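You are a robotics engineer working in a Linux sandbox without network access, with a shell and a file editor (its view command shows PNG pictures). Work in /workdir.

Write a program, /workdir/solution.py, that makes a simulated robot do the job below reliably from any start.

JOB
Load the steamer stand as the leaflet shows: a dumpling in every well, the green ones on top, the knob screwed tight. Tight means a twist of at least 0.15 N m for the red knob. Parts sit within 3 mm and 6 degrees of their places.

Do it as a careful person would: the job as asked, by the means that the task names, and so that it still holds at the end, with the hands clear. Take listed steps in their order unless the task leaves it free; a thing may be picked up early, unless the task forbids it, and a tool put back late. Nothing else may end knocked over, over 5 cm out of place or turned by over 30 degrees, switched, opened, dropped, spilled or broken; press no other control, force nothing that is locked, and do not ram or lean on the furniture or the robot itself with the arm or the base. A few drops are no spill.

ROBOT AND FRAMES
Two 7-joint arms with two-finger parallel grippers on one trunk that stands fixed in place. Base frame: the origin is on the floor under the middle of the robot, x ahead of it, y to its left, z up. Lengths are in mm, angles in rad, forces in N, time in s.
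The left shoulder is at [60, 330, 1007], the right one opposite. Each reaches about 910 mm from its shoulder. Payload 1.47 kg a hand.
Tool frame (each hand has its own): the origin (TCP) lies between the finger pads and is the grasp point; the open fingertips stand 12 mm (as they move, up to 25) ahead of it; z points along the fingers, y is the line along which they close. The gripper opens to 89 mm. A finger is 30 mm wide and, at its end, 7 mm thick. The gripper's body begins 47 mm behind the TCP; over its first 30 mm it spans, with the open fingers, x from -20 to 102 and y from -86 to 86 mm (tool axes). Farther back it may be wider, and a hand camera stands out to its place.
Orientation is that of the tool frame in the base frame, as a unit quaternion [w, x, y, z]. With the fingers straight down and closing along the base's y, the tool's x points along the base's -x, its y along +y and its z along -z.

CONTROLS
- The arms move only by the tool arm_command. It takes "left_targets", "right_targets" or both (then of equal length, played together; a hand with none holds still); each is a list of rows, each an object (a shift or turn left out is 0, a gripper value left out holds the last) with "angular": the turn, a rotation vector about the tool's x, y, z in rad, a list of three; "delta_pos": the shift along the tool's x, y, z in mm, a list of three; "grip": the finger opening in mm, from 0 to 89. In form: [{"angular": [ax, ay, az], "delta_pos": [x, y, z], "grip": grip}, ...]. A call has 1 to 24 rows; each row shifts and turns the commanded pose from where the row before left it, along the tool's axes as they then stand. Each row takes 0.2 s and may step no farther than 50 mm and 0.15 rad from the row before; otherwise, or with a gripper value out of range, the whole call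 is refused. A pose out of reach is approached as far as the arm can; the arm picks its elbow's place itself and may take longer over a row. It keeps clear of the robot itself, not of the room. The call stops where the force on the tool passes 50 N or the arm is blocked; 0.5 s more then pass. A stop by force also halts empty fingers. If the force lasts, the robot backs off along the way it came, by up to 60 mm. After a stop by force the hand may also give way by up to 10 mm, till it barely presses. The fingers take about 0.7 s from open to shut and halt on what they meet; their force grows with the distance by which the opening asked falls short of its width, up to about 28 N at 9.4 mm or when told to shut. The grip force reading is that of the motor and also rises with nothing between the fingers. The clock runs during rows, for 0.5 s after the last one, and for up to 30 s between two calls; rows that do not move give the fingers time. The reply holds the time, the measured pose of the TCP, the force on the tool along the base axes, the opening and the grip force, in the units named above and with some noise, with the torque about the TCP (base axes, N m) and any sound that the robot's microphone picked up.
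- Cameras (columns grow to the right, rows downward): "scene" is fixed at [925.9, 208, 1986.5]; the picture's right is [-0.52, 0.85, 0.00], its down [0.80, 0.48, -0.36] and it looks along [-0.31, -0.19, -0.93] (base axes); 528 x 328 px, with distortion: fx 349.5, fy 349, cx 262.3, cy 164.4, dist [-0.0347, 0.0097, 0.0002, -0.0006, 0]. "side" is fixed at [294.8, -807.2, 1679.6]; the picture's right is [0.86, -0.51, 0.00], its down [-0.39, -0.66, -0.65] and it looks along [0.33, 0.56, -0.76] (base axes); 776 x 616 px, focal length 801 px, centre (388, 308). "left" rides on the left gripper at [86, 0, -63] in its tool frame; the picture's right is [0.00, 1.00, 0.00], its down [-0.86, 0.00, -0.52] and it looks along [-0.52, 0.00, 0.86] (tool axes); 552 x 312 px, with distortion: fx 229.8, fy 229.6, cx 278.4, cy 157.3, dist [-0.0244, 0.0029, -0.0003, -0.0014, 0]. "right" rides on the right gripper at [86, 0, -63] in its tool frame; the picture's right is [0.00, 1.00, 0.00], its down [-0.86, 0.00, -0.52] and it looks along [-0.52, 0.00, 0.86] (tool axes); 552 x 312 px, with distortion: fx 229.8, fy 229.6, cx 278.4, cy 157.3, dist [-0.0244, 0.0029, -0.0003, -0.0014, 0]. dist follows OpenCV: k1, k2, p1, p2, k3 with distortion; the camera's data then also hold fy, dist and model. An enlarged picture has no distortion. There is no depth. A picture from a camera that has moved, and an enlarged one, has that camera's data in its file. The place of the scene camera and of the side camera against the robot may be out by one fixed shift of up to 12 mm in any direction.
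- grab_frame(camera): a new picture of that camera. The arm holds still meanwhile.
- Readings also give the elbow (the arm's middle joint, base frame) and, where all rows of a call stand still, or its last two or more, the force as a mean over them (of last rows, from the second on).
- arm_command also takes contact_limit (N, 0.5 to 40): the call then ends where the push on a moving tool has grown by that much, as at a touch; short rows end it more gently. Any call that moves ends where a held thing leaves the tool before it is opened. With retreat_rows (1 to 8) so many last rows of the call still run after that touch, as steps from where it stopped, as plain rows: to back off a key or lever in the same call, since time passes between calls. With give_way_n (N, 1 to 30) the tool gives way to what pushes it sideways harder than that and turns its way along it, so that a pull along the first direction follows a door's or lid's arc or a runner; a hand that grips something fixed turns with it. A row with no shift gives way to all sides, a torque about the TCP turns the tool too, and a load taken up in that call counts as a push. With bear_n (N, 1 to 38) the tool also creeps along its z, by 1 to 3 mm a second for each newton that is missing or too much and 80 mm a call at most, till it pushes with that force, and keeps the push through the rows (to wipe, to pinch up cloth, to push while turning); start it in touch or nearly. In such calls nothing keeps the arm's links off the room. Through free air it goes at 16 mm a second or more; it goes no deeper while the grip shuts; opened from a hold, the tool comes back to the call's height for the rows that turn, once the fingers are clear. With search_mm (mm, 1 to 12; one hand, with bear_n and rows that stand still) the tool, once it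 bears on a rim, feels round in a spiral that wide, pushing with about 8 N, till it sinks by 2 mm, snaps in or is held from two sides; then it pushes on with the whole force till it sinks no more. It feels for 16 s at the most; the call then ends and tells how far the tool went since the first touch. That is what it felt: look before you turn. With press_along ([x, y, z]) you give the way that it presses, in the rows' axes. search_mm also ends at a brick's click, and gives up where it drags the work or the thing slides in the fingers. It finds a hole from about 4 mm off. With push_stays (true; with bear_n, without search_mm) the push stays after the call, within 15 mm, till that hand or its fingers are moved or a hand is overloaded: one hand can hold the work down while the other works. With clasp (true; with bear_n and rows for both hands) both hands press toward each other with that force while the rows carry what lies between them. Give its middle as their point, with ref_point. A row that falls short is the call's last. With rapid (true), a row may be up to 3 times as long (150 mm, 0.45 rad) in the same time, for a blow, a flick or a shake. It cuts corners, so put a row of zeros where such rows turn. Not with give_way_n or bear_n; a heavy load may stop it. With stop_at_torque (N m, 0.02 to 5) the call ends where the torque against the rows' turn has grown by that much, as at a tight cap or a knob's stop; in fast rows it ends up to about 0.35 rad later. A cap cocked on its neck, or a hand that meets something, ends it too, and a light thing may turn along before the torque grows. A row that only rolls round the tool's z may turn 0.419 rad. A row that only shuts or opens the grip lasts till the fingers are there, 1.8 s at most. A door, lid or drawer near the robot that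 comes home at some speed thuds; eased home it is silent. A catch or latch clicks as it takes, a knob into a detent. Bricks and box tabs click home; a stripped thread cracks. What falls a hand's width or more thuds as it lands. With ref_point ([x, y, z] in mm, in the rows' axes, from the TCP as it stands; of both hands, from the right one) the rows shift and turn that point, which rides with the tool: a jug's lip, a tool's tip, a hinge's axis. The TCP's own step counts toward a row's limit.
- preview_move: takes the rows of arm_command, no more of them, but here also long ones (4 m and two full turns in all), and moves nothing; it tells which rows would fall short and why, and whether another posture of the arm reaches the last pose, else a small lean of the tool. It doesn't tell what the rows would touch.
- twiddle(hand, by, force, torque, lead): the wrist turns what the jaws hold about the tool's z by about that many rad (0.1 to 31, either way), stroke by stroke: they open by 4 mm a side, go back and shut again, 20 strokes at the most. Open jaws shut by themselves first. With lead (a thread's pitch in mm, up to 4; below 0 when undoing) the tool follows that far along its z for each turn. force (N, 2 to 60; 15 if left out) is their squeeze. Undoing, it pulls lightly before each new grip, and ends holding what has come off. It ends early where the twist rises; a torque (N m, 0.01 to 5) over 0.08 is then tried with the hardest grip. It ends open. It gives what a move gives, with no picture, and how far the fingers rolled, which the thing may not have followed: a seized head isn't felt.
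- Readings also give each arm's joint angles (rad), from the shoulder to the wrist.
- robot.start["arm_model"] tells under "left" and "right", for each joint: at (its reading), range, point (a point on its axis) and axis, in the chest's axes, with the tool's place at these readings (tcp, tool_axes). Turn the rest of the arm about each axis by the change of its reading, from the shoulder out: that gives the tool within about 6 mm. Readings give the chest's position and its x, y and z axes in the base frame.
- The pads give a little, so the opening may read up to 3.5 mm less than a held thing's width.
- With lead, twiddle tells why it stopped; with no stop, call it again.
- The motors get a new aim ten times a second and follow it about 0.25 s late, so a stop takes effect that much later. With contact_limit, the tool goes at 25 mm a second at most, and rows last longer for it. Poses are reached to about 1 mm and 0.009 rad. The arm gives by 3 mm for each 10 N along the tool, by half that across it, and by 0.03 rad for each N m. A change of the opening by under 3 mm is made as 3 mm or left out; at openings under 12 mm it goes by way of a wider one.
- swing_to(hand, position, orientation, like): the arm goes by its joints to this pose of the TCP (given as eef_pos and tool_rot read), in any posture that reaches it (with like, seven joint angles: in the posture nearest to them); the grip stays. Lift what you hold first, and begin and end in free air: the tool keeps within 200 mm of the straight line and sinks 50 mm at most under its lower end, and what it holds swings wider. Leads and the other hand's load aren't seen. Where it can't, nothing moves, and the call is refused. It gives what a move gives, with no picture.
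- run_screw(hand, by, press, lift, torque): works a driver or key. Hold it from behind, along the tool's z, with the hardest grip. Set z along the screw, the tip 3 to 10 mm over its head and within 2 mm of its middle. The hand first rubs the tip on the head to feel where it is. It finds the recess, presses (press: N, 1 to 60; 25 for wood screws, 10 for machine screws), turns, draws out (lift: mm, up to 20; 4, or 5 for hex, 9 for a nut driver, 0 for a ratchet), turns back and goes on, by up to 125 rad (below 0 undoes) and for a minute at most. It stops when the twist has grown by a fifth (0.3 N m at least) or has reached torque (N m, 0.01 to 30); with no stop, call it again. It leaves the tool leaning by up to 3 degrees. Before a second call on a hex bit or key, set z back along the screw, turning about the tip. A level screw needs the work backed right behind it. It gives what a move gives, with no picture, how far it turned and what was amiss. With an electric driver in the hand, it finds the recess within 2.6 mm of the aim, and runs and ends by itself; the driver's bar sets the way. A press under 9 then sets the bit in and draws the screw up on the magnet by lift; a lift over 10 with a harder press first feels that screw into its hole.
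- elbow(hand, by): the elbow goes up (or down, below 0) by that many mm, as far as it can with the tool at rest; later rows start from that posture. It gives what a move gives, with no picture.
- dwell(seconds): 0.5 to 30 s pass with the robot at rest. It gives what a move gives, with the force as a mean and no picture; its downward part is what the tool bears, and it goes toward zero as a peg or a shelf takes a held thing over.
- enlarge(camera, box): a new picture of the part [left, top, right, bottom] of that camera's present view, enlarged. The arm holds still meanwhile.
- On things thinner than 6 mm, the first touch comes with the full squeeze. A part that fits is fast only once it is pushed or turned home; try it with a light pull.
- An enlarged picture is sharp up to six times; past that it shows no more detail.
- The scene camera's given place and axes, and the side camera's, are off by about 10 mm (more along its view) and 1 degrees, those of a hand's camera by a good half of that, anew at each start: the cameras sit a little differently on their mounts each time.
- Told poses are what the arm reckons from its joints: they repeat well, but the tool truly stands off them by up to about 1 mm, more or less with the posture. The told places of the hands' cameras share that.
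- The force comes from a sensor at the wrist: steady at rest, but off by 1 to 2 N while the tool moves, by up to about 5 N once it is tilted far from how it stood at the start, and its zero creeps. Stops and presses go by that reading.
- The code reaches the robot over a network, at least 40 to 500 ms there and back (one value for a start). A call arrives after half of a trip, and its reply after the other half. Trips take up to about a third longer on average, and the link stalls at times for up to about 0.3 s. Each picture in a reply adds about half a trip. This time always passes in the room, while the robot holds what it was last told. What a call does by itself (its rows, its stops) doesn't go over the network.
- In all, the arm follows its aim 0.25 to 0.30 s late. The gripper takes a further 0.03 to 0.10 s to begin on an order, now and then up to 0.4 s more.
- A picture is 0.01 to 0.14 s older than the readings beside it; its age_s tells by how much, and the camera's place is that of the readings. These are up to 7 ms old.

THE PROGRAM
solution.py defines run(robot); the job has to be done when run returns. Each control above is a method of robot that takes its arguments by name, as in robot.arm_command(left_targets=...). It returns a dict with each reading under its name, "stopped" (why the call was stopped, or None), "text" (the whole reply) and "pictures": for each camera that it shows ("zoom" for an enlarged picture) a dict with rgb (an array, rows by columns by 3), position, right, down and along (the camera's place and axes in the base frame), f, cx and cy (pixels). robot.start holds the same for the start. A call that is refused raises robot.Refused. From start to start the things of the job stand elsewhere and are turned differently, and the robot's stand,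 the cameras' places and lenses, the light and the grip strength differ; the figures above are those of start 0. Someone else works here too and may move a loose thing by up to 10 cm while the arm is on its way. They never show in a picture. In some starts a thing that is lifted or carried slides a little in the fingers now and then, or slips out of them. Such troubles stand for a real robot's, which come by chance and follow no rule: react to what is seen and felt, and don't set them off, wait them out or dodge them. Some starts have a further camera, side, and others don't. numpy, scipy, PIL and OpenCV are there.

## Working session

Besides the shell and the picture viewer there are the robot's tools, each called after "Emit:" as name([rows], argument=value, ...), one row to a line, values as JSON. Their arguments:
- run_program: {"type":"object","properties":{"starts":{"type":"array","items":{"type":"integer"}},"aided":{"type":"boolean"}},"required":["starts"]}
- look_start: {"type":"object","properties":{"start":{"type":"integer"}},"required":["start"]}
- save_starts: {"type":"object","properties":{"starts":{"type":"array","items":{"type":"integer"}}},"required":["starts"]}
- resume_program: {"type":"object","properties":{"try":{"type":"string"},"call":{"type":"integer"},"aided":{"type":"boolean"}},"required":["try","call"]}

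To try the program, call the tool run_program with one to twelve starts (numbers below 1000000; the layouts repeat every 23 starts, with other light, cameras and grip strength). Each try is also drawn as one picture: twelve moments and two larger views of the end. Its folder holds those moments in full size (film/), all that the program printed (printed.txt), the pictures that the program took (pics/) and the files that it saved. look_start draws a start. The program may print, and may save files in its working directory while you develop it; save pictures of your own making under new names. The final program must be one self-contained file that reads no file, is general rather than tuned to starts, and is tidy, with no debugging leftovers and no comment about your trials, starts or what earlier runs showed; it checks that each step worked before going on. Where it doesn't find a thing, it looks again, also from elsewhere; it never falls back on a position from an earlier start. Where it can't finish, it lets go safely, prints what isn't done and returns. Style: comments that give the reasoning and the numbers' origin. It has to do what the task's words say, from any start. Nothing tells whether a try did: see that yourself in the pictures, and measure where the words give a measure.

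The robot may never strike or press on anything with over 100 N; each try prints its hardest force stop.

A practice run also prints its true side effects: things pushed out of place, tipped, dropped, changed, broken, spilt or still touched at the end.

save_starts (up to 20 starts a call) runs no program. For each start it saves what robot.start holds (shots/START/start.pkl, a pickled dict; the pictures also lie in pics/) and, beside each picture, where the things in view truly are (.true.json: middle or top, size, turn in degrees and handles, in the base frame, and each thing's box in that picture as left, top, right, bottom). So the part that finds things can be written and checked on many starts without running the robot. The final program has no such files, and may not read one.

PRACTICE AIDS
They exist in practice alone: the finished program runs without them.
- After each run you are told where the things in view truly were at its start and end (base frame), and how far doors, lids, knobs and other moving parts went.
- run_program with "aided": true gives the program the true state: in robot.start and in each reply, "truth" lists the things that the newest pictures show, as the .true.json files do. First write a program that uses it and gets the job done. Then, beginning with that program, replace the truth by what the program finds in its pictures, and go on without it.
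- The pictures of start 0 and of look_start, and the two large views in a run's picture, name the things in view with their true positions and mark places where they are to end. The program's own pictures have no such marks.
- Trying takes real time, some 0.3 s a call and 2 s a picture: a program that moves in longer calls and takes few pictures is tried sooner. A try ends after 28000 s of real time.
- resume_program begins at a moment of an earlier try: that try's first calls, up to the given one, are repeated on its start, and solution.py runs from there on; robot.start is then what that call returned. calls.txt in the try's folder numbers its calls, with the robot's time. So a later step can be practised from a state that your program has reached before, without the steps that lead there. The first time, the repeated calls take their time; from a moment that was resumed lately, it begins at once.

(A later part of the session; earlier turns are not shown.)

Emit:
run_program(starts=[1,2,3,4,5,8,10,18], aided=true)

```text
start 1: the program ran to its end; ended at 396 s after 224 calls; force stops 0; side effects: none; picture: runs/029_start1/film.png
truly, at the start (base frame, mm): steamer stand middle [578.0, 90.0, 853.0], turned -90.0 degrees; short spacer middle [453.0, 41.0, 780.0], turned -97.0 degrees; steamer plate middle [624.0, 622.0, 777.0], turned -29.0 degrees; wheat dumpling middle [693.0, -170.0, 779.0], turned 88.0 degrees; wheat dumpling middle [559.0, -241.0, 783.0], turned 71.0 degrees; wheat dumpling middle [473.0, 102.0, 783.0], turned 32.0 degrees; wheat dumpling middle [647.0, -347.0, 783.0], turned -16.0 degrees; long spacer middle [577.0, -184.0, 788.0], turned 46.0 degrees; steamer plate middle [516.0, 402.0, 777.0], turned -70.0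 degrees; wheat dumpling middle [557.0, -308.0, 783.0], turned 71.0 degrees; wheat dumpling middle [491.0, -215.0, 783.0], turned 178.0 degrees; wheat dumpling middle [629.0, -237.0, 783.0], turned -145.0 degrees; wheat dumpling middle [559.0, -96.0, 783.0], turned -101.0 degrees; long spacer middle [603.0, -20.0, 788.0], turned -90.0 degrees; steamer plate middle [600.0, 254.0, 777.0], turned -50.0 degrees; spinach dumpling middle [534.0, -427.0, 774.0], turned 57.0 degrees
truly, at the end (base frame, mm): steamer stand middle [578.0, 90.0, 853.0], turned -90.0 degrees; short spacer middle [453.0, 41.0, 780.0], turned -97.0 degrees; steamer plate middle [624.0, 622.0, 777.0], turned -29.0 degrees; wheat dumpling middle [523.0, -24.0, 783.0], turned 64.0 degrees; wheat dumpling middle [559.0, -241.0, 783.0], turned 71.0 degrees; wheat dumpling middle [473.0, 102.0, 783.0], turned 32.0 degrees; wheat dumpling middle [647.0, -347.0, 783.0], turned -16.0 degrees; long spacer middle [577.0, -184.0, 788.0], turned 46.0 degrees; steamer plate middle [516.0, 402.0, 777.0], turned -70.0 degrees; wheat dumpling middle [557.0, -308.0, 783.0], turned 71.0 degrees; wheat dumpling middle [491.0, -215.0, 783.0], turned 178.0 degrees; wheat dumpling middle [629.0, -237.0, 783.0], turned -145.0 degrees; wheat dumpling middle [559.0, -96.0, 783.0], turned -101.0 degrees; long spacer middle [603.0, -20.0, 788.0], turned -90.0 degrees; steamer plate middle [600.0, 254.0, 777.0], turned -50.0 degrees; spinach dumpling middle [483.0, 188.0, 783.0], turned 67.0 degrees
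6 the arm halted, but nothing has slipped
left: [] [8, 3, 2, 2, 1]
The stand is loaded and its knob is tight.
real 457

start 2: the program ran to its end; ended at 429 s after 249 calls; force stops 0; side effects: none; picture: runs/029_start2/film.png
truly, at the start (base frame, mm): steamer stand middle [578.0, -10.0, 853.0], turned -90.0 degrees; short spacer middle [703.0, -204.0, 769.0], turned 83.0 degrees; steamer plate middle [581.0, 487.0, 777.0], turned 87.0 degrees; wheat dumpling middle [630.0, -201.0, 783.0], turned 73.0 degrees; wheat dumpling middle [559.0, -341.0, 783.0], turned 71.0 degrees; wheat dumpling middle [556.0, -136.0, 783.0], turned -108.0 degrees; wheat dumpling middle [626.0, -268.0, 783.0], turned 137.0 degrees; long spacer middle [680.0, -239.0, 788.0], turned 70.0 degrees; steamer plate middle [516.0, 302.0, 777.0], turned -70.0 degrees; wheat dumpling middle [561.0, -420.0, 783.0], turned 123.0 degrees; wheat dumpling middle [490.0, -270.0, 783.0], turned -154.0 degrees; wheat dumpling middle [481.0, -345.0, 783.0], turned 101.0 degrees; wheat dumpling middle [559.0, -196.0, 783.0], turned -101.0 degrees; long spacer middle [467.0, -18.0, 788.0], turned 90.0 degrees; steamer plate middle [600.0, 154.0, 777.0], turned -50.0 degrees; spinach dumpling middle [465.0, -106.0, 783.0], turned 131.0 degrees
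truly, at the end (base frame, mm): steamer stand middle [578.0, -10.0, 853.0], turned -90.0 degrees; short spacer middle [467.0, 170.0, 780.0], turned 98.0 degrees; steamer plate middle [581.0, 487.0, 777.0], turned 87.0 degrees; wheat dumpling middle [630.0, -201.0, 783.0], turned 73.0 degrees; wheat dumpling middle [559.0, -341.0, 783.0], turned 71.0 degrees; wheat dumpling middle [556.0, -136.0, 783.0], turned -108.0 degrees; wheat dumpling middle [626.0, -268.0, 783.0], turned 137.0 degrees; long spacer middle [680.0, -239.0, 788.0], turned 70.0 degrees; steamer plate middle [516.0, 302.0, 777.0], turned -70.0 degrees; wheat dumpling middle [561.0, -420.0, 783.0], turned 123.0 degrees; wheat dumpling middle [490.0, -270.0, 783.0], turned -154.0 degrees; wheat dumpling middle [481.0, -345.0, 783.0], turned 101.0 degrees; wheat dumpling middle [559.0, -196.0, 783.0], turned -101.0 degrees; long spacer middle [467.0, -18.0, 788.0], turned 90.0 degrees; steamer plate middle [600.0, 154.0, 777.0], turned -50.0 degrees; spinach dumpling middle [465.0, -106.0, 783.0], turned 131.0 degrees
left: [] [8, 4, 2, 2, 1]
The stand is loaded and its knob is tight.
real 483

start 3: the program ran to its end; ended at 1706 s after 1006 calls; force stops 0; side effects: none; picture: runs/029_start3/film.png
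truly, at the start (base frame, mm): steamer stand middle [678.0, 90.0, 853.0], turned -90.0 degrees; short spacer middle [774.0, 29.0, 780.0], turned 26.0 degrees; steamer plate middle [678.0, 611.0, 777.0], turned 150.0 degrees; wheat dumpling middle [560.0, -95.0, 783.0], turned 153.0 degrees; wheat dumpling middle [659.0, -241.0, 783.0], turned 71.0 degrees; wheat dumpling middle [562.0, -164.0, 783.0], turned 81.0 degrees; wheat dumpling middle [726.0, -168.0, 783.0], turned 137.0 degrees; long spacer middle [564.0, -20.0, 788.0], turned -56.0 degrees; steamer plate middle [616.0, 402.0, 777.0], turned -70.0 degrees; wheat dumpling middle [657.0, -308.0, 783.0], turned 71.0 degrees; wheat dumpling middle [669.0, -391.0, 779.0], turned 118.0 degrees; wheat dumpling middle [744.0, -253.0, 783.0], turned 18.0 degrees; wheat dumpling middle [659.0, -96.0, 783.0], turned -101.0 degrees; long spacer middle [555.0, 173.0, 788.0], turned -23.0 degrees; steamer plate middle [700.0, 254.0, 777.0], turned -50.0 degrees; spinach dumpling middle [586.0, -270.0, 783.0], turned -105.0 degrees
truly, at the end (base frame, mm): steamer stand middle [678.0, 90.0, 853.0], turned -90.0 degrees; short spacer middle [774.0, 29.0, 780.0], turned 26.0 degrees; steamer plate middle [678.0, 611.0, 777.0], turned 150.0 degrees; wheat dumpling middle [560.0, -95.0, 783.0], turned 153.0 degrees; wheat dumpling middle [659.0, -241.0, 783.0], turned 71.0 degrees; wheat dumpling middle [562.0, -164.0, 783.0], turned 81.0 degrees; wheat dumpling middle [726.0, -168.0, 783.0], turned 137.0 degrees; long spacer middle [564.0, -20.0, 788.0], turned -56.0 degrees; steamer plate middle [616.0, 402.0, 777.0], turned -70.0 degrees; wheat dumpling middle [657.0, -308.0, 783.0], turned 71.0 degrees; wheat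 dumpling middle [669.0, -391.0, 779.0], turned 118.0 degrees; wheat dumpling middle [744.0, -253.0, 783.0], turned 18.0 degrees; wheat dumpling middle [659.0, -96.0, 783.0], turned -101.0 degrees; long spacer middle [555.0, 173.0, 788.0], turned -23.0 degrees; steamer plate middle [700.0, 254.0, 777.0], turned -50.0 degrees; spinach dumpling middle [586.0, -270.0, 783.0], turned -105.0 degrees
1 a wheat dumpling is not where it was
2 a wheat dumpling is not where it was
3 a wheat dumpling is not where it was
4 a wheat dumpling is not where it was
5 a wheat dumpling is not where it was
6 a wheat dumpling is not where it was
7 a wheat dumpling is not where it was
8 a wheat dumpling is not where it was
9 a wheat dumpling is not where it was
10 a wheat dumpling is not where it was
11 a wheat dumpling is not where it was
12 a wheat dumpling is not where it was
left: [('wheat dumpling', array([562., -96., 786.]), 159), ('wheat dumpling', array([ 563., -163.,  786.]), 166), ('green dumpling', array([ 585., -268.,  789.]), 19), ('short spacer', array([775.,  29., 780.]), 0), ('green dumpling', array([ 779., -322.,  784.]), 0), ('wheat dumpling', array([ 671., -392.,  780.]), 69), ('wheat dumpling', array([ 746., -253.,  784.]), 157), ('green dumpling', array([ 553., -333.,  781.]), 130), ('wheat dumpling', array([ 641., -208.,  788.]), 79)] [9, 4, 2, 2, 1]
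The stand is loaded and its knob is tight.
real 1712

start 4: the program ran to its end; ended at 566 s after 313 calls; force stops 0; side effects: none; picture: runs/029_start4/film.png
truly, at the start (base frame, mm): steamer stand middle [678.0, 40.0, 853.0], turned -90.0 degrees; short spacer middle [570.0, 128.0, 780.0], turned 157.0 degrees; steamer plate middle [673.0, 587.0, 777.0], turned 150.0 degrees; wheat dumpling middle [573.0, -135.0, 783.0], turned -103.0 degrees; wheat dumpling middle [659.0, -291.0, 783.0], turned 71.0 degrees; wheat dumpling middle [550.0, -58.0, 783.0], turned -153.0 degrees; wheat dumpling middle [695.0, -479.0, 774.0], turned 16.0 degrees; long spacer middle [551.0, 25.0, 788.0], turned -97.0 degrees; steamer plate middle [616.0, 352.0, 777.0], turned -70.0 degrees; wheat dumpling middle [608.0, -79.0, 783.0], turned 87.0 degrees; wheat dumpling middle [727.0, -216.0, 783.0], turned 164.0 degrees; wheat dumpling middle [598.0, -439.0, 779.0], turned 148.0 degrees; wheat dumpling middle [668.0, -138.0, 783.0], turned 164.0 degrees; long spacer middle [607.0, -204.0, 788.0], turned -145.0 degrees; steamer plate middle [700.0, 204.0, 777.0], turned -50.0 degrees; spinach dumpling middle [731.0, -151.0, 783.0], turned 42.0 degrees
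truly, at the end (base frame, mm): steamer stand middle [678.0, 40.0, 853.0], turned -90.0 degrees; short spacer middle [570.0, 128.0, 780.0], turned 157.0 degrees; steamer plate middle [673.0, 587.0, 777.0], turned 150.0 degrees; wheat dumpling middle [573.0, -135.0, 783.0], turned -103.0 degrees; wheat dumpling middle [659.0, -291.0, 783.0], turned 71.0 degrees; wheat dumpling middle [550.0, -58.0, 783.0], turned -153.0 degrees; wheat dumpling middle [572.0, 188.0, 783.0], turned -114.0 degrees; long spacer middle [551.0, 25.0, 788.0], turned -97.0 degrees; steamer plate middle [616.0, 352.0, 777.0], turned -70.0 degrees; wheat dumpling middle [608.0, -79.0, 783.0], turned 87.0 degrees; wheat dumpling middle [727.0, -216.0, 783.0], turned 164.0 degrees; wheat dumpling middle [661.0, -71.0, 783.0], turned 178.0 degrees; wheat dumpling middle [668.0, -138.0, 783.0], turned 164.0 degrees; long spacer middle [607.0, -204.0, 788.0], turned -145.0 degrees; steamer plate middle [700.0, 204.0, 777.0], turned -50.0 degrees; spinach dumpling middle [731.0, -151.0, 783.0], turned 42.0 degrees
2 a wheat dumpling is not where it was
left: [] [8, 4, 2, 2, 1]
The stand is loaded and its knob is tight.
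real 630

start 5: the program ran to its end; ended at 495 s after 325 calls; force stops 0; side effects: none; picture: runs/029_start5/film.png
truly, at the start (base frame, mm): steamer stand middle [628.0, -60.0, 853.0], turned -90.0 degrees; short spacer middle [539.0, -203.0, 780.0], turned -77.0 degrees; steamer plate middle [610.0, 458.0, 777.0], turned -165.0 degrees; wheat dumpling middle [672.0, -226.0, 783.0], turned 168.0 degrees; wheat dumpling middle [609.0, -391.0, 783.0], turned 71.0 degrees; wheat dumpling middle [537.0, -251.0, 783.0], turned 104.0 degrees; wheat dumpling middle [722.0, -332.0, 783.0], turned -144.0 degrees; long spacer middle [591.0, -161.0, 788.0], turned 139.0 degrees; steamer plate middle [566.0, 252.0, 777.0], turned -70.0 degrees; wheat dumpling middle [607.0, -458.0, 783.0], turned 71.0 degrees; wheat dumpling middle [540.0, -320.0, 783.0], turned -154.0 degrees; wheat dumpling middle [670.0, -576.0, 774.0], turned 62.0 degrees; wheat dumpling middle [609.0, -246.0, 783.0], turned -101.0 degrees; long spacer middle [510.0, -168.0, 788.0], turned -80.0 degrees; steamer plate middle [650.0, 104.0, 777.0], turned -50.0 degrees; spinach dumpling middle [522.0, -424.0, 783.0], turned -54.0 degrees
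truly, at the end (base frame, mm): steamer stand middle [628.0, -60.0, 853.0], turned -90.0 degrees; short spacer middle [539.0, -203.0, 780.0], turned -77.0 degrees; steamer plate middle [610.0, 458.0, 777.0], turned -165.0 degrees; wheat dumpling middle [672.0, -226.0, 783.0], turned 168.0 degrees; wheat dumpling middle [609.0, -391.0, 783.0], turned 71.0 degrees; wheat dumpling middle [537.0, -251.0, 783.0], turned 104.0 degrees; wheat dumpling middle [722.0, -332.0, 783.0], turned -144.0 degrees; long spacer middle [591.0, -161.0, 788.0], turned 139.0 degrees; steamer plate middle [566.0, 252.0, 777.0], turned -70.0 degrees; wheat dumpling middle [607.0, -458.0, 783.0], turned 71.0 degrees; wheat dumpling middle [540.0, -320.0, 783.0], turned -154.0 degrees; wheat dumpling middle [521.0, 36.0, 783.0], turned 67.0 degrees; wheat dumpling middle [609.0, -246.0, 783.0], turned -101.0 degrees; long spacer middle [510.0, -168.0, 788.0], turned -80.0 degrees; steamer plate middle [650.0, 104.0, 777.0], turned -50.0 degrees; spinach dumpling middle [522.0, -424.0, 783.0], turned -54.0 degrees
1 a green dumpling is not where it was
left: [] [8, 4, 2, 2, 1]
The stand is loaded and its knob is tight.
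real 591

start 8: the program ran to its end; ended at 480 s after 303 calls; force stops 0; side effects: none; picture: runs/029_start8/film.png
truly, at the start (base frame, mm): steamer stand middle [628.0, -60.0, 853.0], turned -90.0 degrees; short spacer middle [494.0, -191.0, 780.0], turned 178.0 degrees; steamer plate middle [603.0, 461.0, 777.0], turned -23.0 degrees; wheat dumpling middle [639.0, -184.0, 783.0], turned -6.0 degrees; wheat dumpling middle [568.0, -164.0, 783.0], turned -175.0 degrees; wheat dumpling middle [543.0, -230.0, 783.0], turned 91.0 degrees; wheat dumpling middle [679.0, -295.0, 783.0], turned 50.0 degrees; long spacer middle [766.0, -144.0, 769.0], turned 97.0 degrees; steamer plate middle [566.0, 252.0, 777.0], turned -70.0 degrees; wheat dumpling middle [710.0, -503.0, 783.0], turned -50.0 degrees; wheat dumpling middle [540.0, -320.0, 783.0], turned -154.0 degrees; wheat dumpling middle [675.0, -399.0, 783.0], turned -171.0 degrees; wheat dumpling middle [609.0, -246.0, 783.0], turned -101.0 degrees; long spacer middle [495.0, -80.0, 788.0], turned -170.0 degrees; steamer plate middle [650.0, 104.0, 777.0], turned -50.0 degrees; spinach dumpling middle [536.0, -386.0, 783.0], turned -81.0 degrees
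truly, at the end (base frame, mm): steamer stand middle [628.0, -60.0, 853.0], turned -90.0 degrees; short spacer middle [494.0, -191.0, 780.0], turned 178.0 degrees; steamer plate middle [603.0, 461.0, 777.0], turned -23.0 degrees; wheat dumpling middle [639.0, -184.0, 783.0], turned -6.0 degrees; wheat dumpling middle [568.0, -164.0, 783.0], turned -175.0 degrees; wheat dumpling middle [543.0, -230.0, 783.0], turned 91.0 degrees; wheat dumpling middle [679.0, -295.0, 783.0], turned 50.0 degrees; long spacer middle [525.0, -41.0, 788.0], turned -110.0 degrees; steamer plate middle [566.0, 252.0, 777.0], turned -70.0 degrees; wheat dumpling middle [710.0, -503.0, 783.0], turned -50.0 degrees; wheat dumpling middle [540.0, -320.0, 783.0], turned -154.0 degrees; wheat dumpling middle [675.0, -399.0, 783.0], turned -171.0 degrees; wheat dumpling middle [609.0, -246.0, 783.0], turned -101.0 degrees; long spacer middle [495.0, -80.0, 788.0], turned -170.0 degrees; steamer plate middle [650.0, 104.0, 777.0], turned -50.0 degrees; spinach dumpling middle [536.0, -386.0, 783.0], turned -81.0 degrees
6 the fingers met something on the way to the long spacer
7 the fingers met something on the way to the long spacer
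left: [] [8, 4, 2, 2, 1]
The stand is loaded and its knob is tight.
real 559

start 10: the program ran to its end; ended at 177 s after 123 calls; force stops 0; side effects: none; picture: runs/029_start10/film.png
truly, at the start (base frame, mm): steamer stand middle [678.0, 40.0, 853.0], turned -90.0 degrees; short spacer middle [558.0, 176.0, 780.0], turned 156.0 degrees; steamer plate middle [743.0, 565.0, 777.0], turned 47.0 degrees; wheat dumpling middle [730.0, -151.0, 783.0], turned 73.0 degrees; wheat dumpling middle [659.0, -291.0, 783.0], turned 71.0 degrees; wheat dumpling middle [587.0, -151.0, 783.0], turned 104.0 degrees; wheat dumpling middle [764.0, -258.0, 783.0], turned 31.0 degrees; long spacer middle [546.0, 20.0, 788.0], turned -152.0 degrees; steamer plate middle [616.0, 352.0, 777.0], turned -70.0 degrees; wheat dumpling middle [635.0, -369.0, 783.0], turned -139.0 degrees; wheat dumpling middle [648.0, -110.0, 783.0], turned -83.0 degrees; wheat dumpling middle [753.0, -331.0, 783.0], turned -23.0 degrees; wheat dumpling middle [562.0, -86.0, 783.0], turned -156.0 degrees; long spacer middle [571.0, -214.0, 788.0], turned 47.0 degrees; steamer plate middle [700.0, 204.0, 777.0], turned -50.0 degrees; spinach dumpling middle [556.0, -312.0, 783.0], turned 77.0 degrees
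truly, at the end (base frame, mm): steamer stand middle [678.0, 40.0, 853.0], turned -90.0 degrees; short spacer middle [558.0, 176.0, 780.0], turned 156.0 degrees; steamer plate middle [743.0, 565.0, 777.0], turned 47.0 degrees; wheat dumpling middle [730.0, -151.0, 783.0], turned 73.0 degrees; wheat dumpling middle [659.0, -291.0, 783.0], turned 71.0 degrees; wheat dumpling middle [587.0, -151.0, 783.0], turned 104.0 degrees; wheat dumpling middle [764.0, -258.0, 783.0], turned 31.0 degrees; long spacer middle [546.0, 20.0, 788.0], turned -152.0 degrees; steamer plate middle [616.0, 352.0, 777.0], turned -70.0 degrees; wheat dumpling middle [635.0, -369.0, 783.0], turned -139.0 degrees; wheat dumpling middle [648.0, -110.0, 783.0], turned -83.0 degrees; wheat dumpling middle [753.0, -331.0, 783.0], turned -23.0 degrees; wheat dumpling middle [562.0, -86.0, 783.0], turned -156.0 degrees; long spacer middle [571.0, -214.0, 788.0], turned 47.0 degrees; steamer plate middle [700.0, 204.0, 777.0], turned -50.0 degrees; spinach dumpling middle [556.0, -312.0, 783.0], turned 77.0 degrees
left: [] [8, 4, 2, 2, 0]
The stand is loaded and its knob is tight.
real 204

start 18: the program ran to its end; ended at 416 s after 244 calls; force stops 0; side effects: none; picture: runs/029_start18/film.png
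truly, at the start (base frame, mm): steamer stand middle [622.0, 47.0, 853.0], turned -90.0 degrees; short spacer middle [627.0, -47.0, 780.0], turned 164.0 degrees; steamer plate middle [594.0, 546.0, 777.0], turned -179.0 degrees; wheat dumpling middle [780.0, -14.0, 774.0], turned -24.0 degrees; wheat dumpling middle [737.0, -183.0, 778.0], turned -8.0 degrees; wheat dumpling middle [531.0, -144.0, 783.0], turned 104.0 degrees; wheat dumpling middle [670.0, -211.0, 783.0], turned 137.0 degrees; long spacer middle [594.0, -339.0, 788.0], turned 99.0 degrees; steamer plate middle [559.0, 359.0, 777.0], turned -70.0 degrees; wheat dumpling middle [597.0, -395.0, 783.0], turned -62.0 degrees; wheat dumpling middle [534.0, -213.0, 783.0], turned -154.0 degrees; wheat dumpling middle [673.0, -280.0, 783.0], turned -145.0 degrees; wheat dumpling middle [639.0, -120.0, 783.0], turned 156.0 degrees; long spacer middle [594.0, -269.0, 788.0], turned 155.0 degrees; steamer plate middle [643.0, 211.0, 777.0], turned -50.0 degrees; spinach dumpling middle [528.0, -426.0, 778.0], turned -96.0 degrees
truly, at the end (base frame, mm): steamer stand middle [622.0, 47.0, 853.0], turned -90.0 degrees; short spacer middle [627.0, -47.0, 780.0], turned 164.0 degrees; steamer plate middle [594.0, 546.0, 777.0], turned -179.0 degrees; wheat dumpling middle [570.0, -97.0, 783.0], turned -32.0 degrees; wheat dumpling middle [541.0, -55.0, 783.0], turned -37.0 degrees; wheat dumpling middle [531.0, -144.0, 783.0], turned 104.0 degrees; wheat dumpling middle [670.0, -211.0, 783.0], turned 137.0 degrees; long spacer middle [594.0, -339.0, 788.0], turned 99.0 degrees; steamer plate middle [559.0, 359.0, 777.0], turned -70.0 degrees; wheat dumpling middle [597.0, -395.0, 783.0], turned -62.0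 degrees; wheat dumpling middle [534.0, -213.0, 783.0], turned -154.0 degrees; wheat dumpling middle [673.0, -280.0, 783.0], turned -145.0 degrees; wheat dumpling middle [639.0, -120.0, 783.0], turned 156.0 degrees; long spacer middle [594.0, -269.0, 788.0], turned 155.0 degrees; steamer plate middle [643.0, 211.0, 777.0], turned -50.0 degrees; spinach dumpling middle [524.0, 141.0, 783.0], turned -39.0 degrees
8 the arm halted, but nothing has slipped
left: [] [7, 4, 2, 2, 1]
The stand is loaded and its knob is tight.
real 496
```

```bash
cd /workdir; for s in 1 2 4 5; do echo == $s; grep -v "settle\|calib\|lead" runs/029_start$s/dbg.txt | cut -c1-230; done
```

```text
== 1
survey [578.21  89.7  775.  ] [('wheat dumpling', [0.97, 0.95, 0.91, 0.91, 0.9, 0.9, 0.84, 0.8]), ('green dumpling', [0.96, 0.88, 0.88, 0.87]), ('short spacer', [0.97, 0.82]), ('long spacer', [0.95, 0.92]), ('knob', [0.99]), ('pla
  inspect wheat dumpling [ 559.   -240.42  783.5 ] tilt 0 0 match 0.89 0.97 <[0.   0.58 0.5 ] 0 71.0>
  inspect green dumpling [468.99 -88.7  783.5 ] tilt 0 0 match 0.86 0.99 
  inspect green dumpling [ 466.9  -333.21  783.5 ] tilt 0 0 match 0.88 1.0 
  inspect wheat dumpling [ 692.81 -169.91  778.38] tilt 28 -4 match 0.8 0.9 <[-0.19  0.09 -0.62] 31 88.0>
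3 wheat dumpling right [ 693. -170.  778.] tilt 28 pitch 20 [ 0.   0.  24.4] [525. -25. 784.] 0 least 4 mark -3.6 clock 184.2 plan 1.3
  hover [0.35 0.32 0.  ] 0.91 <[ 0.16  0.41 -0.62] 31 88.0>
   !! right stopped in row 1 (right hand): the held thing left the tool; the commanded pose is now the measured one [] [ 693.9 -167.3  796.2] [ 0.1 -0.2  0.5]
  grip 35.2 2.8 err [-0.06  0.18 -0.47]
  held [-3.37  0.05 18.18] moved [-1.11  0.05  0.34] turn [-0.92  2.8   0.34] 0.66 35.2 <[ 1.36 -1.2   0.07] 3 61.0>
  lowered [0.07 0.2  0.77] [-0.1 -0.1  0.4]
  inspect wheat dumpling [523.02 -23.18 783.5 ] tilt 0 0 match 0.91 0.89 <[0.02 0.82 0.5 ] 0 64.0>
  inspect green dumpling [ 534.21 -427.39  773.34] tilt 162 38 match 0.82 0.95 <[ 0.21 -0.39 -0.66] 159 57.0>
5 green dumpling right [ 534. -427.  773.] tilt 162 pitch 120 [ 0.   0.  20.4] [480. 185. 789.] 71 least 4 mark -10.7 clock 274.8 plan 0.7
  hover [-0.76 -0.26  0.  ] 0.92 <[-0.55 -0.65 -0.66] 159 57.0>
  grip 34.9 3.0 err [-0.08  0.52  0.79]
  held [-3.88  0.05 23.52] moved [-1.93  0.05  1.26] turn [ 0.64 -1.13  1.1 ] 0.56 34.9 <[ 2.5  -1.85  0.84] 68 143.0>
  lowered [ 0.3  -0.3   1.36] [-0.2 -0.2  0.1]
  inspect green dumpling [478.13 186.55 788.59] tilt 71 -24 match 0.86 0.87 <[0.13 0.55 0.59] 71 130.0>
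6 green dumpling left [478. 187. 789.] tilt 71 pitch -36 [ 5.   0.  24.4] [480. 185. 788.] 28 least 4 mark -4.8 clock 346.8 plan 1.3
  hover [ 0.31 -0.39  0.  ] 0.78 <[0.44 0.17 0.59] 71 130.0>
  grip 30.7 18.0 err [0.67 0.25 0.67]
   !! left stopped in row 1 (left hand): the held thing left the tool; the commanded pose is now the measured one [] [484.7 189.  818.8] [ 0.9  0.6 -0.9]
!!! the arm halted, but nothing has slipped
  lowered [-0.1   0.15  0.96] [-0.2  0.4 -0.6]
== 2
survey [577.   -10.14 775.  ] [('wheat dumpling', [0.97, 0.96, 0.95, 0.92, 0.9, 0.87, 0.85, 0.59]), ('green dumpling', [0.99, 0.97, 0.9, 0.77]), ('short spacer', [0.74, 0.74]), ('long spacer', [0.94, 0.92]), ('knob', [0.93]), ('pl
  inspect green dumpling [ 464.89 -106.77  783.5 ] tilt 0 0 match 0.8 0.96 <[-0.11 -0.77  0.5 ] 0 131.0>
  inspect green dumpling [ 652.11 -339.46  783.5 ] tilt 0 0 match 0.82 0.88 
  inspect green dumpling [ 461.26 -181.85  783.5 ] tilt 0 0 match 0.88 0.98 
  inspect long spacer [ 679.48 -238.24  787.98] tilt 0 0 match 0.98 0.9 <[-0.52  0.76 -0.02] 0 70.0>
     poses 0.39 [(0.92, 90, 1, 759.3), (0.93, 90, 1, 759.1), (0.53, 113, -16, 757.0), (0.48, 51, -106, 754.8)]
  inspect short spacer [694.3  -64.96 769.02] tilt 90 1 match 0.93 0.63 
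4 short spacer right [694. -65. 769.] tilt 90 pitch -105 [-7.  0. 20.] [465.  95. 779.] 90 least 2 mark -9.6 clock 212.8 plan 2.2
  hover [ 0.33  0.44 -0.01] 0.88 
  grip 18.4 19.9 err [-0.13  0.8   0.17]
  held [-7.63 -0.06 20.69] moved [-0.62 -0.06  0.53] turn [-0.12  0.26  0.45] 1.0 18.4 
  lowered [0.33 0.03 1.34] [-0.1  0.  -0.1]
     poses 0.25 [(0.91, 90, 30, 768.5), (0.92, 90, 30, 768.6), (0.45, 106, -120, 766.1), (0.41, 102, -51, 764.7)]
  inspect short spacer [466.33  94.65 778.25] tilt 90 30 match 0.92 0.79 
5 short spacer right [466.  95. 778.] tilt 90 pitch 28 [-10.   0.  25.] [465.  95. 780.] 0 least 4 mark -3.2 clock 258.1 plan 0.9
  hover [-0.56  0.71 -0.01] 0.87 
  grip 18.4 19.9 err [0.37 0.42 1.69]
  held [-5.73 -0.06 31.66] moved [ 3.79 -0.06  1.98] turn [ 0.13 -0.38 -0.07] 0.46 18.4 
  lowered [-0.08 -0.12  1.02] [ 0.3 -0.2 -0.2]
  inspect short spacer [463.74  94.65 780.03] tilt 0 0 match 0.99 0.64 
     poses 0.36 [(0.94, 89, -7, 758.9), (0.93, 90, -7, 759.0), (0.47, 131, -100, 758.0), (0.42, 80, 47, 758.6)]
  inspect short spacer [ 702.74 -202.93  769.  ] tilt 89 -7 match 0.94 0.54 <[-0.26  1.07  0.  ] 90 83.0>
7 short spacer right [ 703. -203.  769.] tilt 89 pitch 34 [-10.   0.  25.] [465. 170. 780.] 0 least 2 mark -9.3 clock 361.7 plan 1.8
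  hover [ 0.8  -0.07 -0.  ] 0.96 <[0.55 1.   0.  ] 90 83.0>
  grip 20.0 20.2 err [ 0.22 -1.3   0.37]
  held [-6.83 -0.19 29.19] moved [ 0.73 -0.19  0.38] turn [ 1.32  0.87 -0.88] 0.72 20.0 <[-1.19  0.35 -0.52] 178 97.0>
  lowered [0.44 0.24 0.07] [ 0.6 -0.1 -0.1]
  inspect short spacer [466.91 169.69 779.94] tilt 0 0 match 0.99 0.81 <[-0.09 -0.31 -0.06] 180 98.0>
== 4
survey [677.27  40.3  775.  ] [('wheat dumpling', [0.92, 0.9, 0.89, 0.89, 0.87, 0.87, 0.86, 0.84, 0.55]), ('green dumpling', [1.0, 0.87, 0.84, 0.81]), ('short spacer', [0.95, 0.92]), ('long spacer', [0.93, 0.82]), ('knob', [0.98])
  inspect wheat dumpling [ 597.6 -439.8  778.6] tilt 69 -92 match 0.87 0.99 <[-0.4 -0.8 -0.4] 71 148.0>
0 wheat dumpling right [ 598. -440.  779.] tilt 69 pitch 28 [ 5.   0.  24.4] [660. -70. 784.] 0 least 4 mark -7.6 clock 151.0 plan 0.2
  hover [0.59 0.19 0.  ] 0.89 <[ 0.18 -0.61 -0.4 ] 71 148.0>
  grip 34.7 1.8 err [-0.34 -1.14  0.86]
  held [ 2.3   0.15 19.63] moved [ 0.15  0.15 -0.44] turn [-0.99  1.17  0.52] 0.7 34.7 <[-0.56  0.59  0.96] 3 178.0>
  lowered [ 0.39 -0.36  1.39] [ 1.3 -0.6 -0.6]
  inspect wheat dumpling [660.43 -70.73 783.5 ] tilt 0 0 match 0.91 0.82 <[-0.57  0.27  0.5 ] 0 178.0>
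  inspect wheat dumpling [ 694.56 -477.86  773.38] tilt 159 63 match 0.82 0.94 <[-0.44  1.14 -0.62] 159 16.0>
2 wheat dumpling right [ 695. -478.  773.] tilt 159 pitch 159 [ 7.   0.  19.4] [ 615. -160.  784.] 159 least 2 mark -14.4 clock 229.1 plan 1.0
  hover [-1.19  1.34  0.  ] 0.34 <[-1.63  2.48 -0.62] 159 16.0>
!!! a wheat dumpling is not where it was
survey [677.35  40.23 775.  ] [('wheat dumpling', [0.87, 0.92, 1.0, 0.91, 0.9, 0.87, 0.89, 0.86]), ('green dumpling', [1.0, 0.81, 0.87, 0.84]), ('short spacer', [0.95, 0.92]), ('long spacer', [0.93, 0.82]), ('knob', [0.98]), ('pla
  inspect wheat dumpling [ 694.64 -477.9   773.38] tilt 159 63 match 0.81 0.94 <[-0.36  1.1  -0.62] 159 16.0>
3 wheat dumpling right [ 695. -478.  773.] tilt 159 pitch 159 [ 7.   0.  19.4] [ 615. -160.  784.] 159 least 2 mark -14.3 clock 350.9 plan 0.8
  hover [-0.74  0.62  0.  ] 0.53 <[-1.11  1.72 -0.62] 159 16.0>
  grip 35.2 1.8 err [0.21 0.35 0.08]
  held [ 8.01  0.02 20.71] moved [ 1.4   0.02 -0.61] turn [ 0.78 -2.35  0.3 ] 0.95 34.7 <[ 0.39 -0.3  -0.4 ] 159 59.0>
  lowered [-0.25  0.02  1.19] [ 0.6 -0.5  0. ]
  inspect wheat dumpling [ 613.71 -160.94  783.34] tilt 159 116 match 0.62 0.91 <[-0.29  0.06  0.34] 159 60.0>
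4 wheat dumpling right [ 614. -161.  783.] tilt 159 pitch -135 [ 0.   0.  20.4] [585. 185. 789.] 71 least 4 mark -12.5 clock 428.9 plan 0.9
  hover [-0.73  2.25  0.  ] 0.91 <[-1.03  2.31  0.34] 159 60.0>
  grip 34.7 2.9 err [ 0.81 -0.12  0.65]
  held [ 2.12  0.16 23.47] moved [0.08 0.16 1.24] turn [ 2.1   0.94 -2.09] 0.72 34.5 <[-0.68 -0.16  1.32] 71 -101.0>
  lowered [ 0.22 -0.66  1.57] [ 1.5 -1.  -1.1]
  inspect wheat dumpling [585.04 183.41 788.7 ] tilt 70 0 match 0.88 0.88 <[-0.96 -0.59  0.7 ] 70 -101.0>
5 wheat dumpling left [585. 183. 789.] tilt 70 pitch -44 [ 0.   0.  24.4] [585. 185. 788.] 28 least 4 mark -8.6 clock 497.7 plan 0.7
  hover [1.82 0.8  0.  ] 0.78 <[0.86 0.21 0.7 ] 70 -101.0>
  grip 34.7 2.3 err [ 0.58  0.57 -0.16]
  held [ 4.15 -0.08 20.94] moved [ 0.07 -0.08  1.01] turn [-0.09 -0.05 -0.09] 0.6 34.7 <[ 0.65 -0.82  1.11] 29 -119.0>
  lowered [ 0.25 -0.25  0.38] [-0.2 -1.  -0.9]
  inspect wheat dumpling [571.06 186.96 783.5 ] tilt 0 0 match 0.76 0.86 <[-0.94 -1.04  0.5 ] 0 -114.0>
== 5
survey [627.99 -60.09 775.  ] [('wheat dumpling', [1.0, 0.97, 0.95, 0.94, 0.89, 0.89, 0.85, 0.79]), ('green dumpling', [0.97, 0.89, 0.86, 0.73]), ('short spacer', [0.92, 0.85]), ('long spacer', [0.94, 0.93]), ('knob', [0.95]), ('p
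  inspect wheat dumpling [ 609.85 -247.31  783.5 ] tilt 0 0 match 0.79 0.78 <[ 0.85 -1.31  0.5 ] 0 -101.0>
  inspect green dumpling [ 635.73 -320.21  789.93] tilt 30 -6 match 0.0 0.04 
!!! a green dumpling is not where it was
survey [627.99 -60.13 775.  ] [('wheat dumpling', [0.95, 0.79, 0.94, 0.97, 0.85, 0.89, 1.0, 0.89]), ('green dumpling', [0.73, 0.97, 0.93, 0.86]), ('short spacer', [0.92, 0.85]), ('long spacer', [0.94, 0.93]), ('knob', [0.95]), ('p
  inspect green dumpling [ 589.3  -297.66  783.5 ] tilt 0 0 match 0.86 0.94 
  inspect green dumpling [ 533.19 -515.06  783.5 ] tilt 0 0 match 0.87 0.99 
  inspect wheat dumpling [ 669.12 -576.44  773.54] tilt 158 128 match 0.72 0.91 <[-0.88 -0.44 -0.46] 159 62.0>
4 wheat dumpling right [ 669. -576.  774.] tilt 158 pitch 159 [ 7.   0.  19.4] [525.  35. 784.] 158 least 2 mark -9.7 clock 257.9 plan 0.8
  hover [1.06 1.76 0.  ] 0.56 <[ 0.18  1.33 -0.46] 159 62.0>
  grip 35.3 3.2 err [-1.36  0.59 -0.57]
  held [ 7.46 -0.02 21.01] moved [ 0.41 -0.02  0.49] turn [-0.62 -1.08 -0.24] 0.73 34.7 <[-0.27  0.19 -0.61] 162 128.0>
  lowered [-0.04 -0.11  0.42] [ 0.3 -0.1 -0.8]
  inspect wheat dumpling [516.56  33.12 783.48] tilt 158 11 match 0.76 0.97 <[-0.44  0.12  0.48] 159 114.0>
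5 wheat dumpling left [517.  33. 783.] tilt 158 pitch -135 [ 0.   0.  20.4] [525.  35. 789.] 71 least 4 mark -6.5 clock 314.5 plan 1.1
  hover [2.59 0.03 0.  ] 0.87 <[2.15 0.15 0.48] 159 114.0>
  grip 34.7 3.4 err [0.09 0.15 0.51]
  held [ 1.34  0.03 23.35] moved [-0.19  0.03  1.05] turn [ 1.03 -0.23 -1.03] 0.69 34.7 <[-0.17  0.66  1.97] 72 82.0>
  lowered [ 0.27 -0.03  1.22] [0.3 0.6 0.4]
  inspect wheat dumpling [525.05  34.05 788.25] tilt 75 -6 match 0.86 0.86 <[0.05 0.05 0.25] 71 82.0>
6 wheat dumpling left [525.  34. 788.] tilt 75 pitch -44 [ 0.   0.  24.4] [525.  35. 788.] 28 least 4 mark -3.4 clock 365.2 plan 0.6
  hover [ 1.48 -0.62  0.  ] 0.8 <[ 1.53 -0.57  0.25] 71 82.0>
  grip 34.7 2.9 err [ 0.82  0.09 -0.13]
  held [ 4.41  0.02 20.52] moved [0.58 0.02 0.46] turn [0.5  0.32 0.48] 0.61 34.7 <[ 1.08 -0.17  1.26] 23 69.0>
  lowered [0.55 0.12 0.96] [0.3 0.6 0.4]
  inspect wheat dumpling [521.09  36.38 783.5 ] tilt 0 0 match 0.88 0.95 <[0.09 0.38 0.5 ] 0 67.0>
     poses 0.3 [(0.87, 94, 173, 760.6), (0.88, 94, 173, 760.4), (0.88, 94, 173, 760.6), (0.36, 106, -19, 759.0)]
  inspect knob [814.32 -81.95 776.97] tilt 94 173 match 0.88 0.99 
8 knob right [814. -82. 777.] tilt 94 pitch -60 [ 0.   0.  24.7] [525. 110. 784.] 0 least 4 mark -4.9 clock 431.1 plan 0.4
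  hover [-0.49  0.17 -0.07] 0.86 
  grip 31.3 22.0 err [-0.12 -0.55  0.32]
  held [-1.83 -0.05 26.77] moved [-0.71 -0.05  0.93] turn [-0.88  2.29 -1.52] 0.71 31.3 
  lowered [ 0.2  -0.71  0.78] [ 0.7 -0.4 -0.3]
  inspect knob [523.72 109.79 783.95] tilt 0 0 match 0.97 0.91 
```

```bash
cd /workdir && for s in 8 10 18; do echo == $s; grep -v "settle\|calib\|lead" runs/029_start$s/dbg.txt | cut -c1-230; done; echo == 3; head -22 runs/029_start3/dbg.txt | cut -c1-330
```

```text
== 8
survey [627.76 -59.32 775.  ] [('wheat dumpling', [0.98, 0.97, 0.95, 0.92, 0.89, 0.89, 0.84, 0.84]), ('green dumpling', [0.93, 0.89, 0.86, 0.84]), ('short spacer', [0.97, 0.89]), ('long spacer', [0.94, 0.93]), ('knob', [0.96]), ('
  inspect green dumpling [ 641.68 -513.34  783.5 ] tilt 0 0 match 0.81 0.96 
  inspect green dumpling [ 742.62 -407.8   778.53] tilt 30 4 match 0.74 0.97 
1 green dumpling right [ 743. -408.  779.] tilt 30 pitch -44 [-5.   0.  24.4] [525.  35. 788.] 28 least 4 mark -3.6 clock 142.7 plan 0.5
  hover [0.63 0.78 0.  ] 0.73 
  grip 35.1 2.3 err [-0.73 -0.93  0.12]
  held [ 0.49 -0.15 20.43] moved [ 0.03 -0.15  0.16] turn [ 1.85 -1.05  1.79] 0.96 35.1 
  lowered [ 0.34 -0.46  0.87] [ 0.7 -0.5 -0.6]
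  inspect green dumpling [523.15  22.48 783.5 ] tilt 0 0 match 0.79 0.92 
     poses 0.18 [(0.99, 90, 4, 756.3), (0.58, 42, -84, 750.5), (0.48, 112, 25, 754.1), (0.44, 118, -24, 753.1)]
  inspect short spacer [ 762.62 -290.39  766.22] tilt 90 4 match 0.99 0.66 
3 short spacer right [ 763. -290.  766.] tilt 90 pitch 40 [-10.   0.  25.] [525.  95. 779.] 90 least 2 mark -7.8 clock 233.1 plan 0.7
  hover [0.16 0.79 0.  ] 0.99 
  grip 18.5 28.2 err [-0.21  0.41 -0.21]
  held [-9.36 -0.02 23.37] moved [ 1.06 -0.02 -0.85] turn [ 0.32 -0.01 -0.27] 1.0 18.5 
  lowered [ 0.08 -0.11 -0.17] [ 2.7 -2.2 -1.8]
     poses 0.26 [(0.93, 90, 45, 767.9), (0.55, 115, 18, 763.4), (0.47, 122, -100, 763.9), (0.47, 53, -50, 764.0)]
  inspect short spacer [525.76  94.46 777.87] tilt 90 45 match 0.93 0.88 
4 short spacer left [526.  94. 778.] tilt 90 pitch 28 [-10.   0.  25.] [525.  95. 780.] 0 least 4 mark -4.7 clock 283.0 plan 0.9
  hover [-0.07  0.36 -0.01] 0.9 
  grip 18.5 27.7 err [-0.01 -0.38  0.2 ]
  held [-6.95  0.06 29.23] moved [ 0.72  0.06 -0.53] turn [-0.03 -1.62  0.02] 0.82 18.5 
  lowered [-0.47 -0.03  0.92] [-1.   0.2 -0.4]
  inspect short spacer [523.39  94.65 779.87] tilt 0 0 match 1.0 0.62 
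     poses 0.2 [(0.88, 90, 7, 756.5), (0.43, 102, -5, 753.6), (0.39, 104, 33, 755.5), (0.29, 140, 49, 744.3)]
  inspect long spacer [ 765.15 -143.46  766.29] tilt 90 7 match 0.88 0.85 <[-0.85  0.54 -2.71] 90 97.0>
6 long spacer right [ 765. -143.  766.] tilt 90 pitch 40 [-10.   0.  25.] [525. -40. 788.] 0 least 0.5 mark -10.7 clock 347.2 plan 1.8
  hover [0.04 0.56 0.02] 1.0 <[-0.81  1.11 -2.69] 90 97.0>
   !! right stopped in row 13 (right hand): the force on the tool changed by as much as was asked; the commanded pose now  [] [ 742.4 -138.5  794.7] [ 2.2 -2.5 -2. ]
   !! right stopped in row 4 (right hand): the force on the tool changed by as much as was asked; the commanded pose now l [] [ 742.8 -139.3  794.8] [ 2.3 -2.1 -2.2]
!!! the fingers met something on the way to the long spacer
     poses 0.3 [(0.99, 90, 7, 756.8), (0.99, 90, 7, 756.4), (0.49, 97, -8, 758.0), (0.23, 66, -128, 751.4)]
  inspect long spacer [ 764.92 -143.17  766.42] tilt 90 7 match 0.99 0.82 <[-1.08  0.83 -2.58] 90 97.0>
7 long spacer right [ 765. -143.  766.] tilt 90 pitch 40 [-10.   0.  25.] [525. -40. 788.] 0 least 0.5 mark -11.0 clock 384.5 plan 2.1
  hover [0.28 0.28 0.02] 1.0 <[-0.8   1.11 -2.56] 90 97.0>
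   !! right stopped in row 13 (right hand): the force on the tool changed by as much as was asked; the commanded pose now  [] [ 742.5 -138.8  793. ] [ 2.2 -2.3 -2.1]
   !! right stopped in row 3 (right hand): the force on the tool changed by as much as was asked; the commanded pose now l [] [ 742.7 -139.8  793.4] [ 2.2 -2.3 -2.1]
!!! the fingers met something on the way to the long spacer
     poses 0.18 [(0.91, 90, 7, 756.5), (0.7, 95, 11, 755.8), (0.44, 104, -8, 753.6), (0.27, 143, 1, 747.8)]
  inspect long spacer [ 765.22 -143.62  766.36] tilt 90 7 match 0.91 0.87 <[-0.78  0.38 -2.64] 90 97.0>
8 long spacer right [ 765. -144.  766.] tilt 90 pitch 40 [-10.   0.  25.] [525. -40. 788.] 0 least 0.5 mark -11.0 clock 420.4 plan 1.6
  hover [0.48 0.52 0.01] 0.93 <[-0.3   0.91 -2.63] 90 97.0>
   !! right stopped in row 13 (right hand): the force on the tool changed by as much as was asked; the commanded pose now  [] [ 742.6 -139.4  790.9] [ 2.3 -2.1 -2. ]
  grip 20.0 28.3 err [ 0.03  0.06 -0.38]
  held [-3.45  0.04 31.13] moved [ 0.48  0.04 -0.51] turn [-0.47  0.36  0.39] 0.97 20.0 <[ 0.1   0.08 -1.68] 179 -112.0>
  lowered [ 0.12 -0.79  0.64] [ 0.7  0.  -1.1]
     poses 0.73 [(0.42, 75, -25, 772.5), (0.4, 71, -31, 771.3), (0.27, 67, -46, 765.4), (0.29, 101, 19, 768.9)]
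  inspect long spacer [522.95 -39.22 787.97] tilt 0 0 match 0.73 0.94 <[-2.05  1.78 -0.03] 180 -110.0>
== 10
survey [676.99  40.21 775.  ] [('wheat dumpling', [0.95, 0.95, 0.92, 0.92, 0.91, 0.9, 0.88, 0.86]), ('green dumpling', [0.97, 0.89, 0.87, 0.86]), ('short spacer', [0.84, 0.8]), ('long spacer', [0.89, 0.87]), ('knob', []), ('plate'
  inspect green dumpling [ 633.6  -214.38  783.5 ] tilt 0 0 match 0.82 0.97 
  inspect wheat dumpling [ 752.19 -331.57  783.5 ] tilt 0 0 match 0.87 0.94 <[-0.81 -0.57  0.5 ] 0 -23.0>
  inspect green dumpling [ 555.36 -312.34  783.5 ] tilt 0 0 match 0.84 0.97 <[-0.64 -0.34  0.5 ] 0 77.0>
  inspect green dumpling [ 567.51 -418.14  783.5 ] tilt 0 0 match 0.88 1.0 
== 18
survey [623.09  46.85 775.  ] [('wheat dumpling', [0.98, 0.98, 0.93, 0.9, 0.84, 0.84, 0.82, 0.81]), ('green dumpling', [0.98, 0.96, 0.88, 0.87]), ('short spacer', [0.95, 0.87]), ('long spacer', [0.88, 0.88]), ('knob', [0.93]), ('p
  inspect green dumpling [ 599.04 -210.11  783.5 ] tilt 0 0 match 0.87 0.98 
  inspect green dumpling [ 514.2  -289.31  783.5 ] tilt 0 0 match 0.87 0.99 
  inspect green dumpling [ 696.92 -379.6   783.5 ] tilt 0 0 match 0.81 0.92 
     poses 0.9 [(0.47, 100, 48, 768.1), (0.48, 160, -17, 768.2), (0.48, 99, -81, 768.0), (0.48, 101, 48, 768.0)]
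  inspect knob [721.43  58.74 783.97] tilt 0 0 match 0.9 0.98 
  inspect wheat dumpling [ 737.86 -183.38  778.74] tilt 32 -1 match 0.82 0.9 <[ 0.86 -0.38  0.74] 30 -8.0>
4 wheat dumpling right [ 738. -183.  779.] tilt 32 pitch 40 [ 5.   0.  24.4] [540. -55. 784.] 0 least 4 mark -4.3 clock 218.2 plan 0.7
  hover [-0.43  0.18  0.  ] 0.91 <[ 0.44 -0.19  0.74] 30 -8.0>
  grip 34.8 1.8 err [0.88 0.32 0.73]
  held [ 3.49 -0.04 21.49] moved [ 0.59 -0.04 -0.14] turn [ 0.71 -0.37 -0.59] 0.59 34.8 <[-0.37  0.49  0.44] 3 -37.0>
  lowered [ 0.95 -0.61  1.59] [-0.2 -0.4  0.1]
  inspect wheat dumpling [541.6  -55.87 783.5 ] tilt 0 0 match 0.88 0.89 <[ 0.6  -0.87  0.5 ] 0 -37.0>
  inspect green dumpling [ 527.36 -426.5   777.61] tilt 21 -99 match 0.82 0.94 <[-0.64 -0.5  -0.39] 28 -96.0>
6 green dumpling right [ 527. -427.  778.] tilt 21 pitch 0 [ 0.   0.  24.4] [525. 140. 784.] 0 least 4 mark -2.2 clock 289.8 plan 0.1
  hover [0.1  1.22 0.  ] 0.75 <[-0.54  0.72 -0.39] 28 -96.0>
  grip 34.8 2.1 err [0.08 0.95 1.03]
  held [ 3.31 -0.12 16.03] moved [ 2.13 -0.12 -2.49] turn [ 0.97 -1.81  0.  ] 0.97 34.8 <[ 1.29 -0.63  0.98] 8 -42.0>
  lowered [0.33 0.05 1.47] [-0.4  0.1  1.8]
  inspect green dumpling [523.51 140.35 783.5 ] tilt 0 0 match 0.93 0.96 <[-0.49 -0.65  0.5 ] 0 -39.0>
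  inspect wheat dumpling [781.09 -13.7  773.36] tilt 160 103 match 0.79 0.78 <[ 1.09  0.3  -0.64] 159 -24.0>
8 wheat dumpling left [781. -14. 773.] tilt 160 pitch 120 [-7.   0.  19.4] [ 570. -100.  788.] 85 least 4 mark -11.5 clock 366.7 plan 0.4
  hover [-0.56 -0.54  0.  ] 0.83 <[ 0.53 -0.24 -0.64] 159 -24.0>
  grip 32.0 0.1 err [0.63 0.15 0.6 ]
   !! left stopped in row 1 (left hand): the held thing left the tool; the commanded pose is now the measured one [] [775.2  -8.6 802.2] [-0.1 -0.3 -0.2]
!!! the arm halted, but nothing has slipped
  held [-11.74   0.14  17.21] moved [-2.54  0.14 -3.51] turn [ 0.63 -0.04  1.09] 0.62 34.0 <[-0.9  -0.49  0.78] 158 -19.0>
  lowered [ 0.82 -0.76  1.07] [-0.2 -0.3 -0.2]
== 3
calib left [-8.09  5.41 12.61] [ 0.48  0.4  -0.13] 113 124 [ 86.1   -0.33 -63.33]
calib right [-8.31 -0.78  3.6 ] [0.25 0.44 0.19] 140 152 [ 85.72   0.06 -63.12]
survey [679.68  89.96 775.  ] [('wheat dumpling', [1.0, 1.0, 0.99, 0.99, 0.92, 0.89, 0.88, 0.84, 0.64]), ('green dumpling', [0.9, 0.88, 0.86, 0.86]), ('short spacer', [0.9, 0.89]), ('long spacer', [0.9, 0.89]), ('knob', [0.89]), ('plate', [66.0, 78.0, 62.0])]
     lead 0.0 0 0 0.84
     lead 0.14 0 0 0.86
  inspect wheat dumpling [ 659.92 -240.55  783.5 ] tilt 0 0 match 0.86 0.98 <[0.92 0.45 0.5 ] 0 71.0>
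     lead 0.0 82 -121 0.0
     lead 0.0 82 -121 0.0
     lead 0.0 82 -121 0.0
     lead 0.0 82 -121 0.0
  inspect wheat dumpling [ 627.96 -204.44  787.8 ] tilt 82 -121 match 0.0 0.37 
!!! a wheat dumpling is not where it was
survey [679.75  90.15 775.  ] [('wheat dumpling', [0.84, 1.0, 1.0, 0.99, 0.89, 0.92, 0.88, 0.99, 0.61]), ('green dumpling', [0.88, 0.86, 0.86, 0.9]), ('short spacer', [0.9, 0.89]), ('long spacer', [0.9, 0.89]), ('knob', [0.89]), ('plate', [66.0, 78.0, 62.0])]
     lead 0.0 76 -121 0.0
     lead 0.0 76 -121 0.0
     lead 0.0 76 -121 0.0
     lead 0.0 76 -121 0.0
  inspect wheat dumpling [ 627.86 -203.01  787.92] tilt 76 -121 match 0.0 0.36 
!!! a wheat dumpling is not where it was
survey [679.62  90.08 775.  ] [('wheat dumpling', [1.0, 1.0, 0.84, 0.92, 0.99, 0.99, 0.88, 0.89, 0.58]), ('green dumpling', [0.88, 0.9, 0.86, 0.86]), ('short spacer', [0.9, 0.89]), ('long spacer', [0.9, 0.89]), ('knob', [0.89]), ('plate', [66.0, 78.0, 62.0])]
     lead 0.0 84 40 0.0
     lead 0.0 84 40 0.0
```

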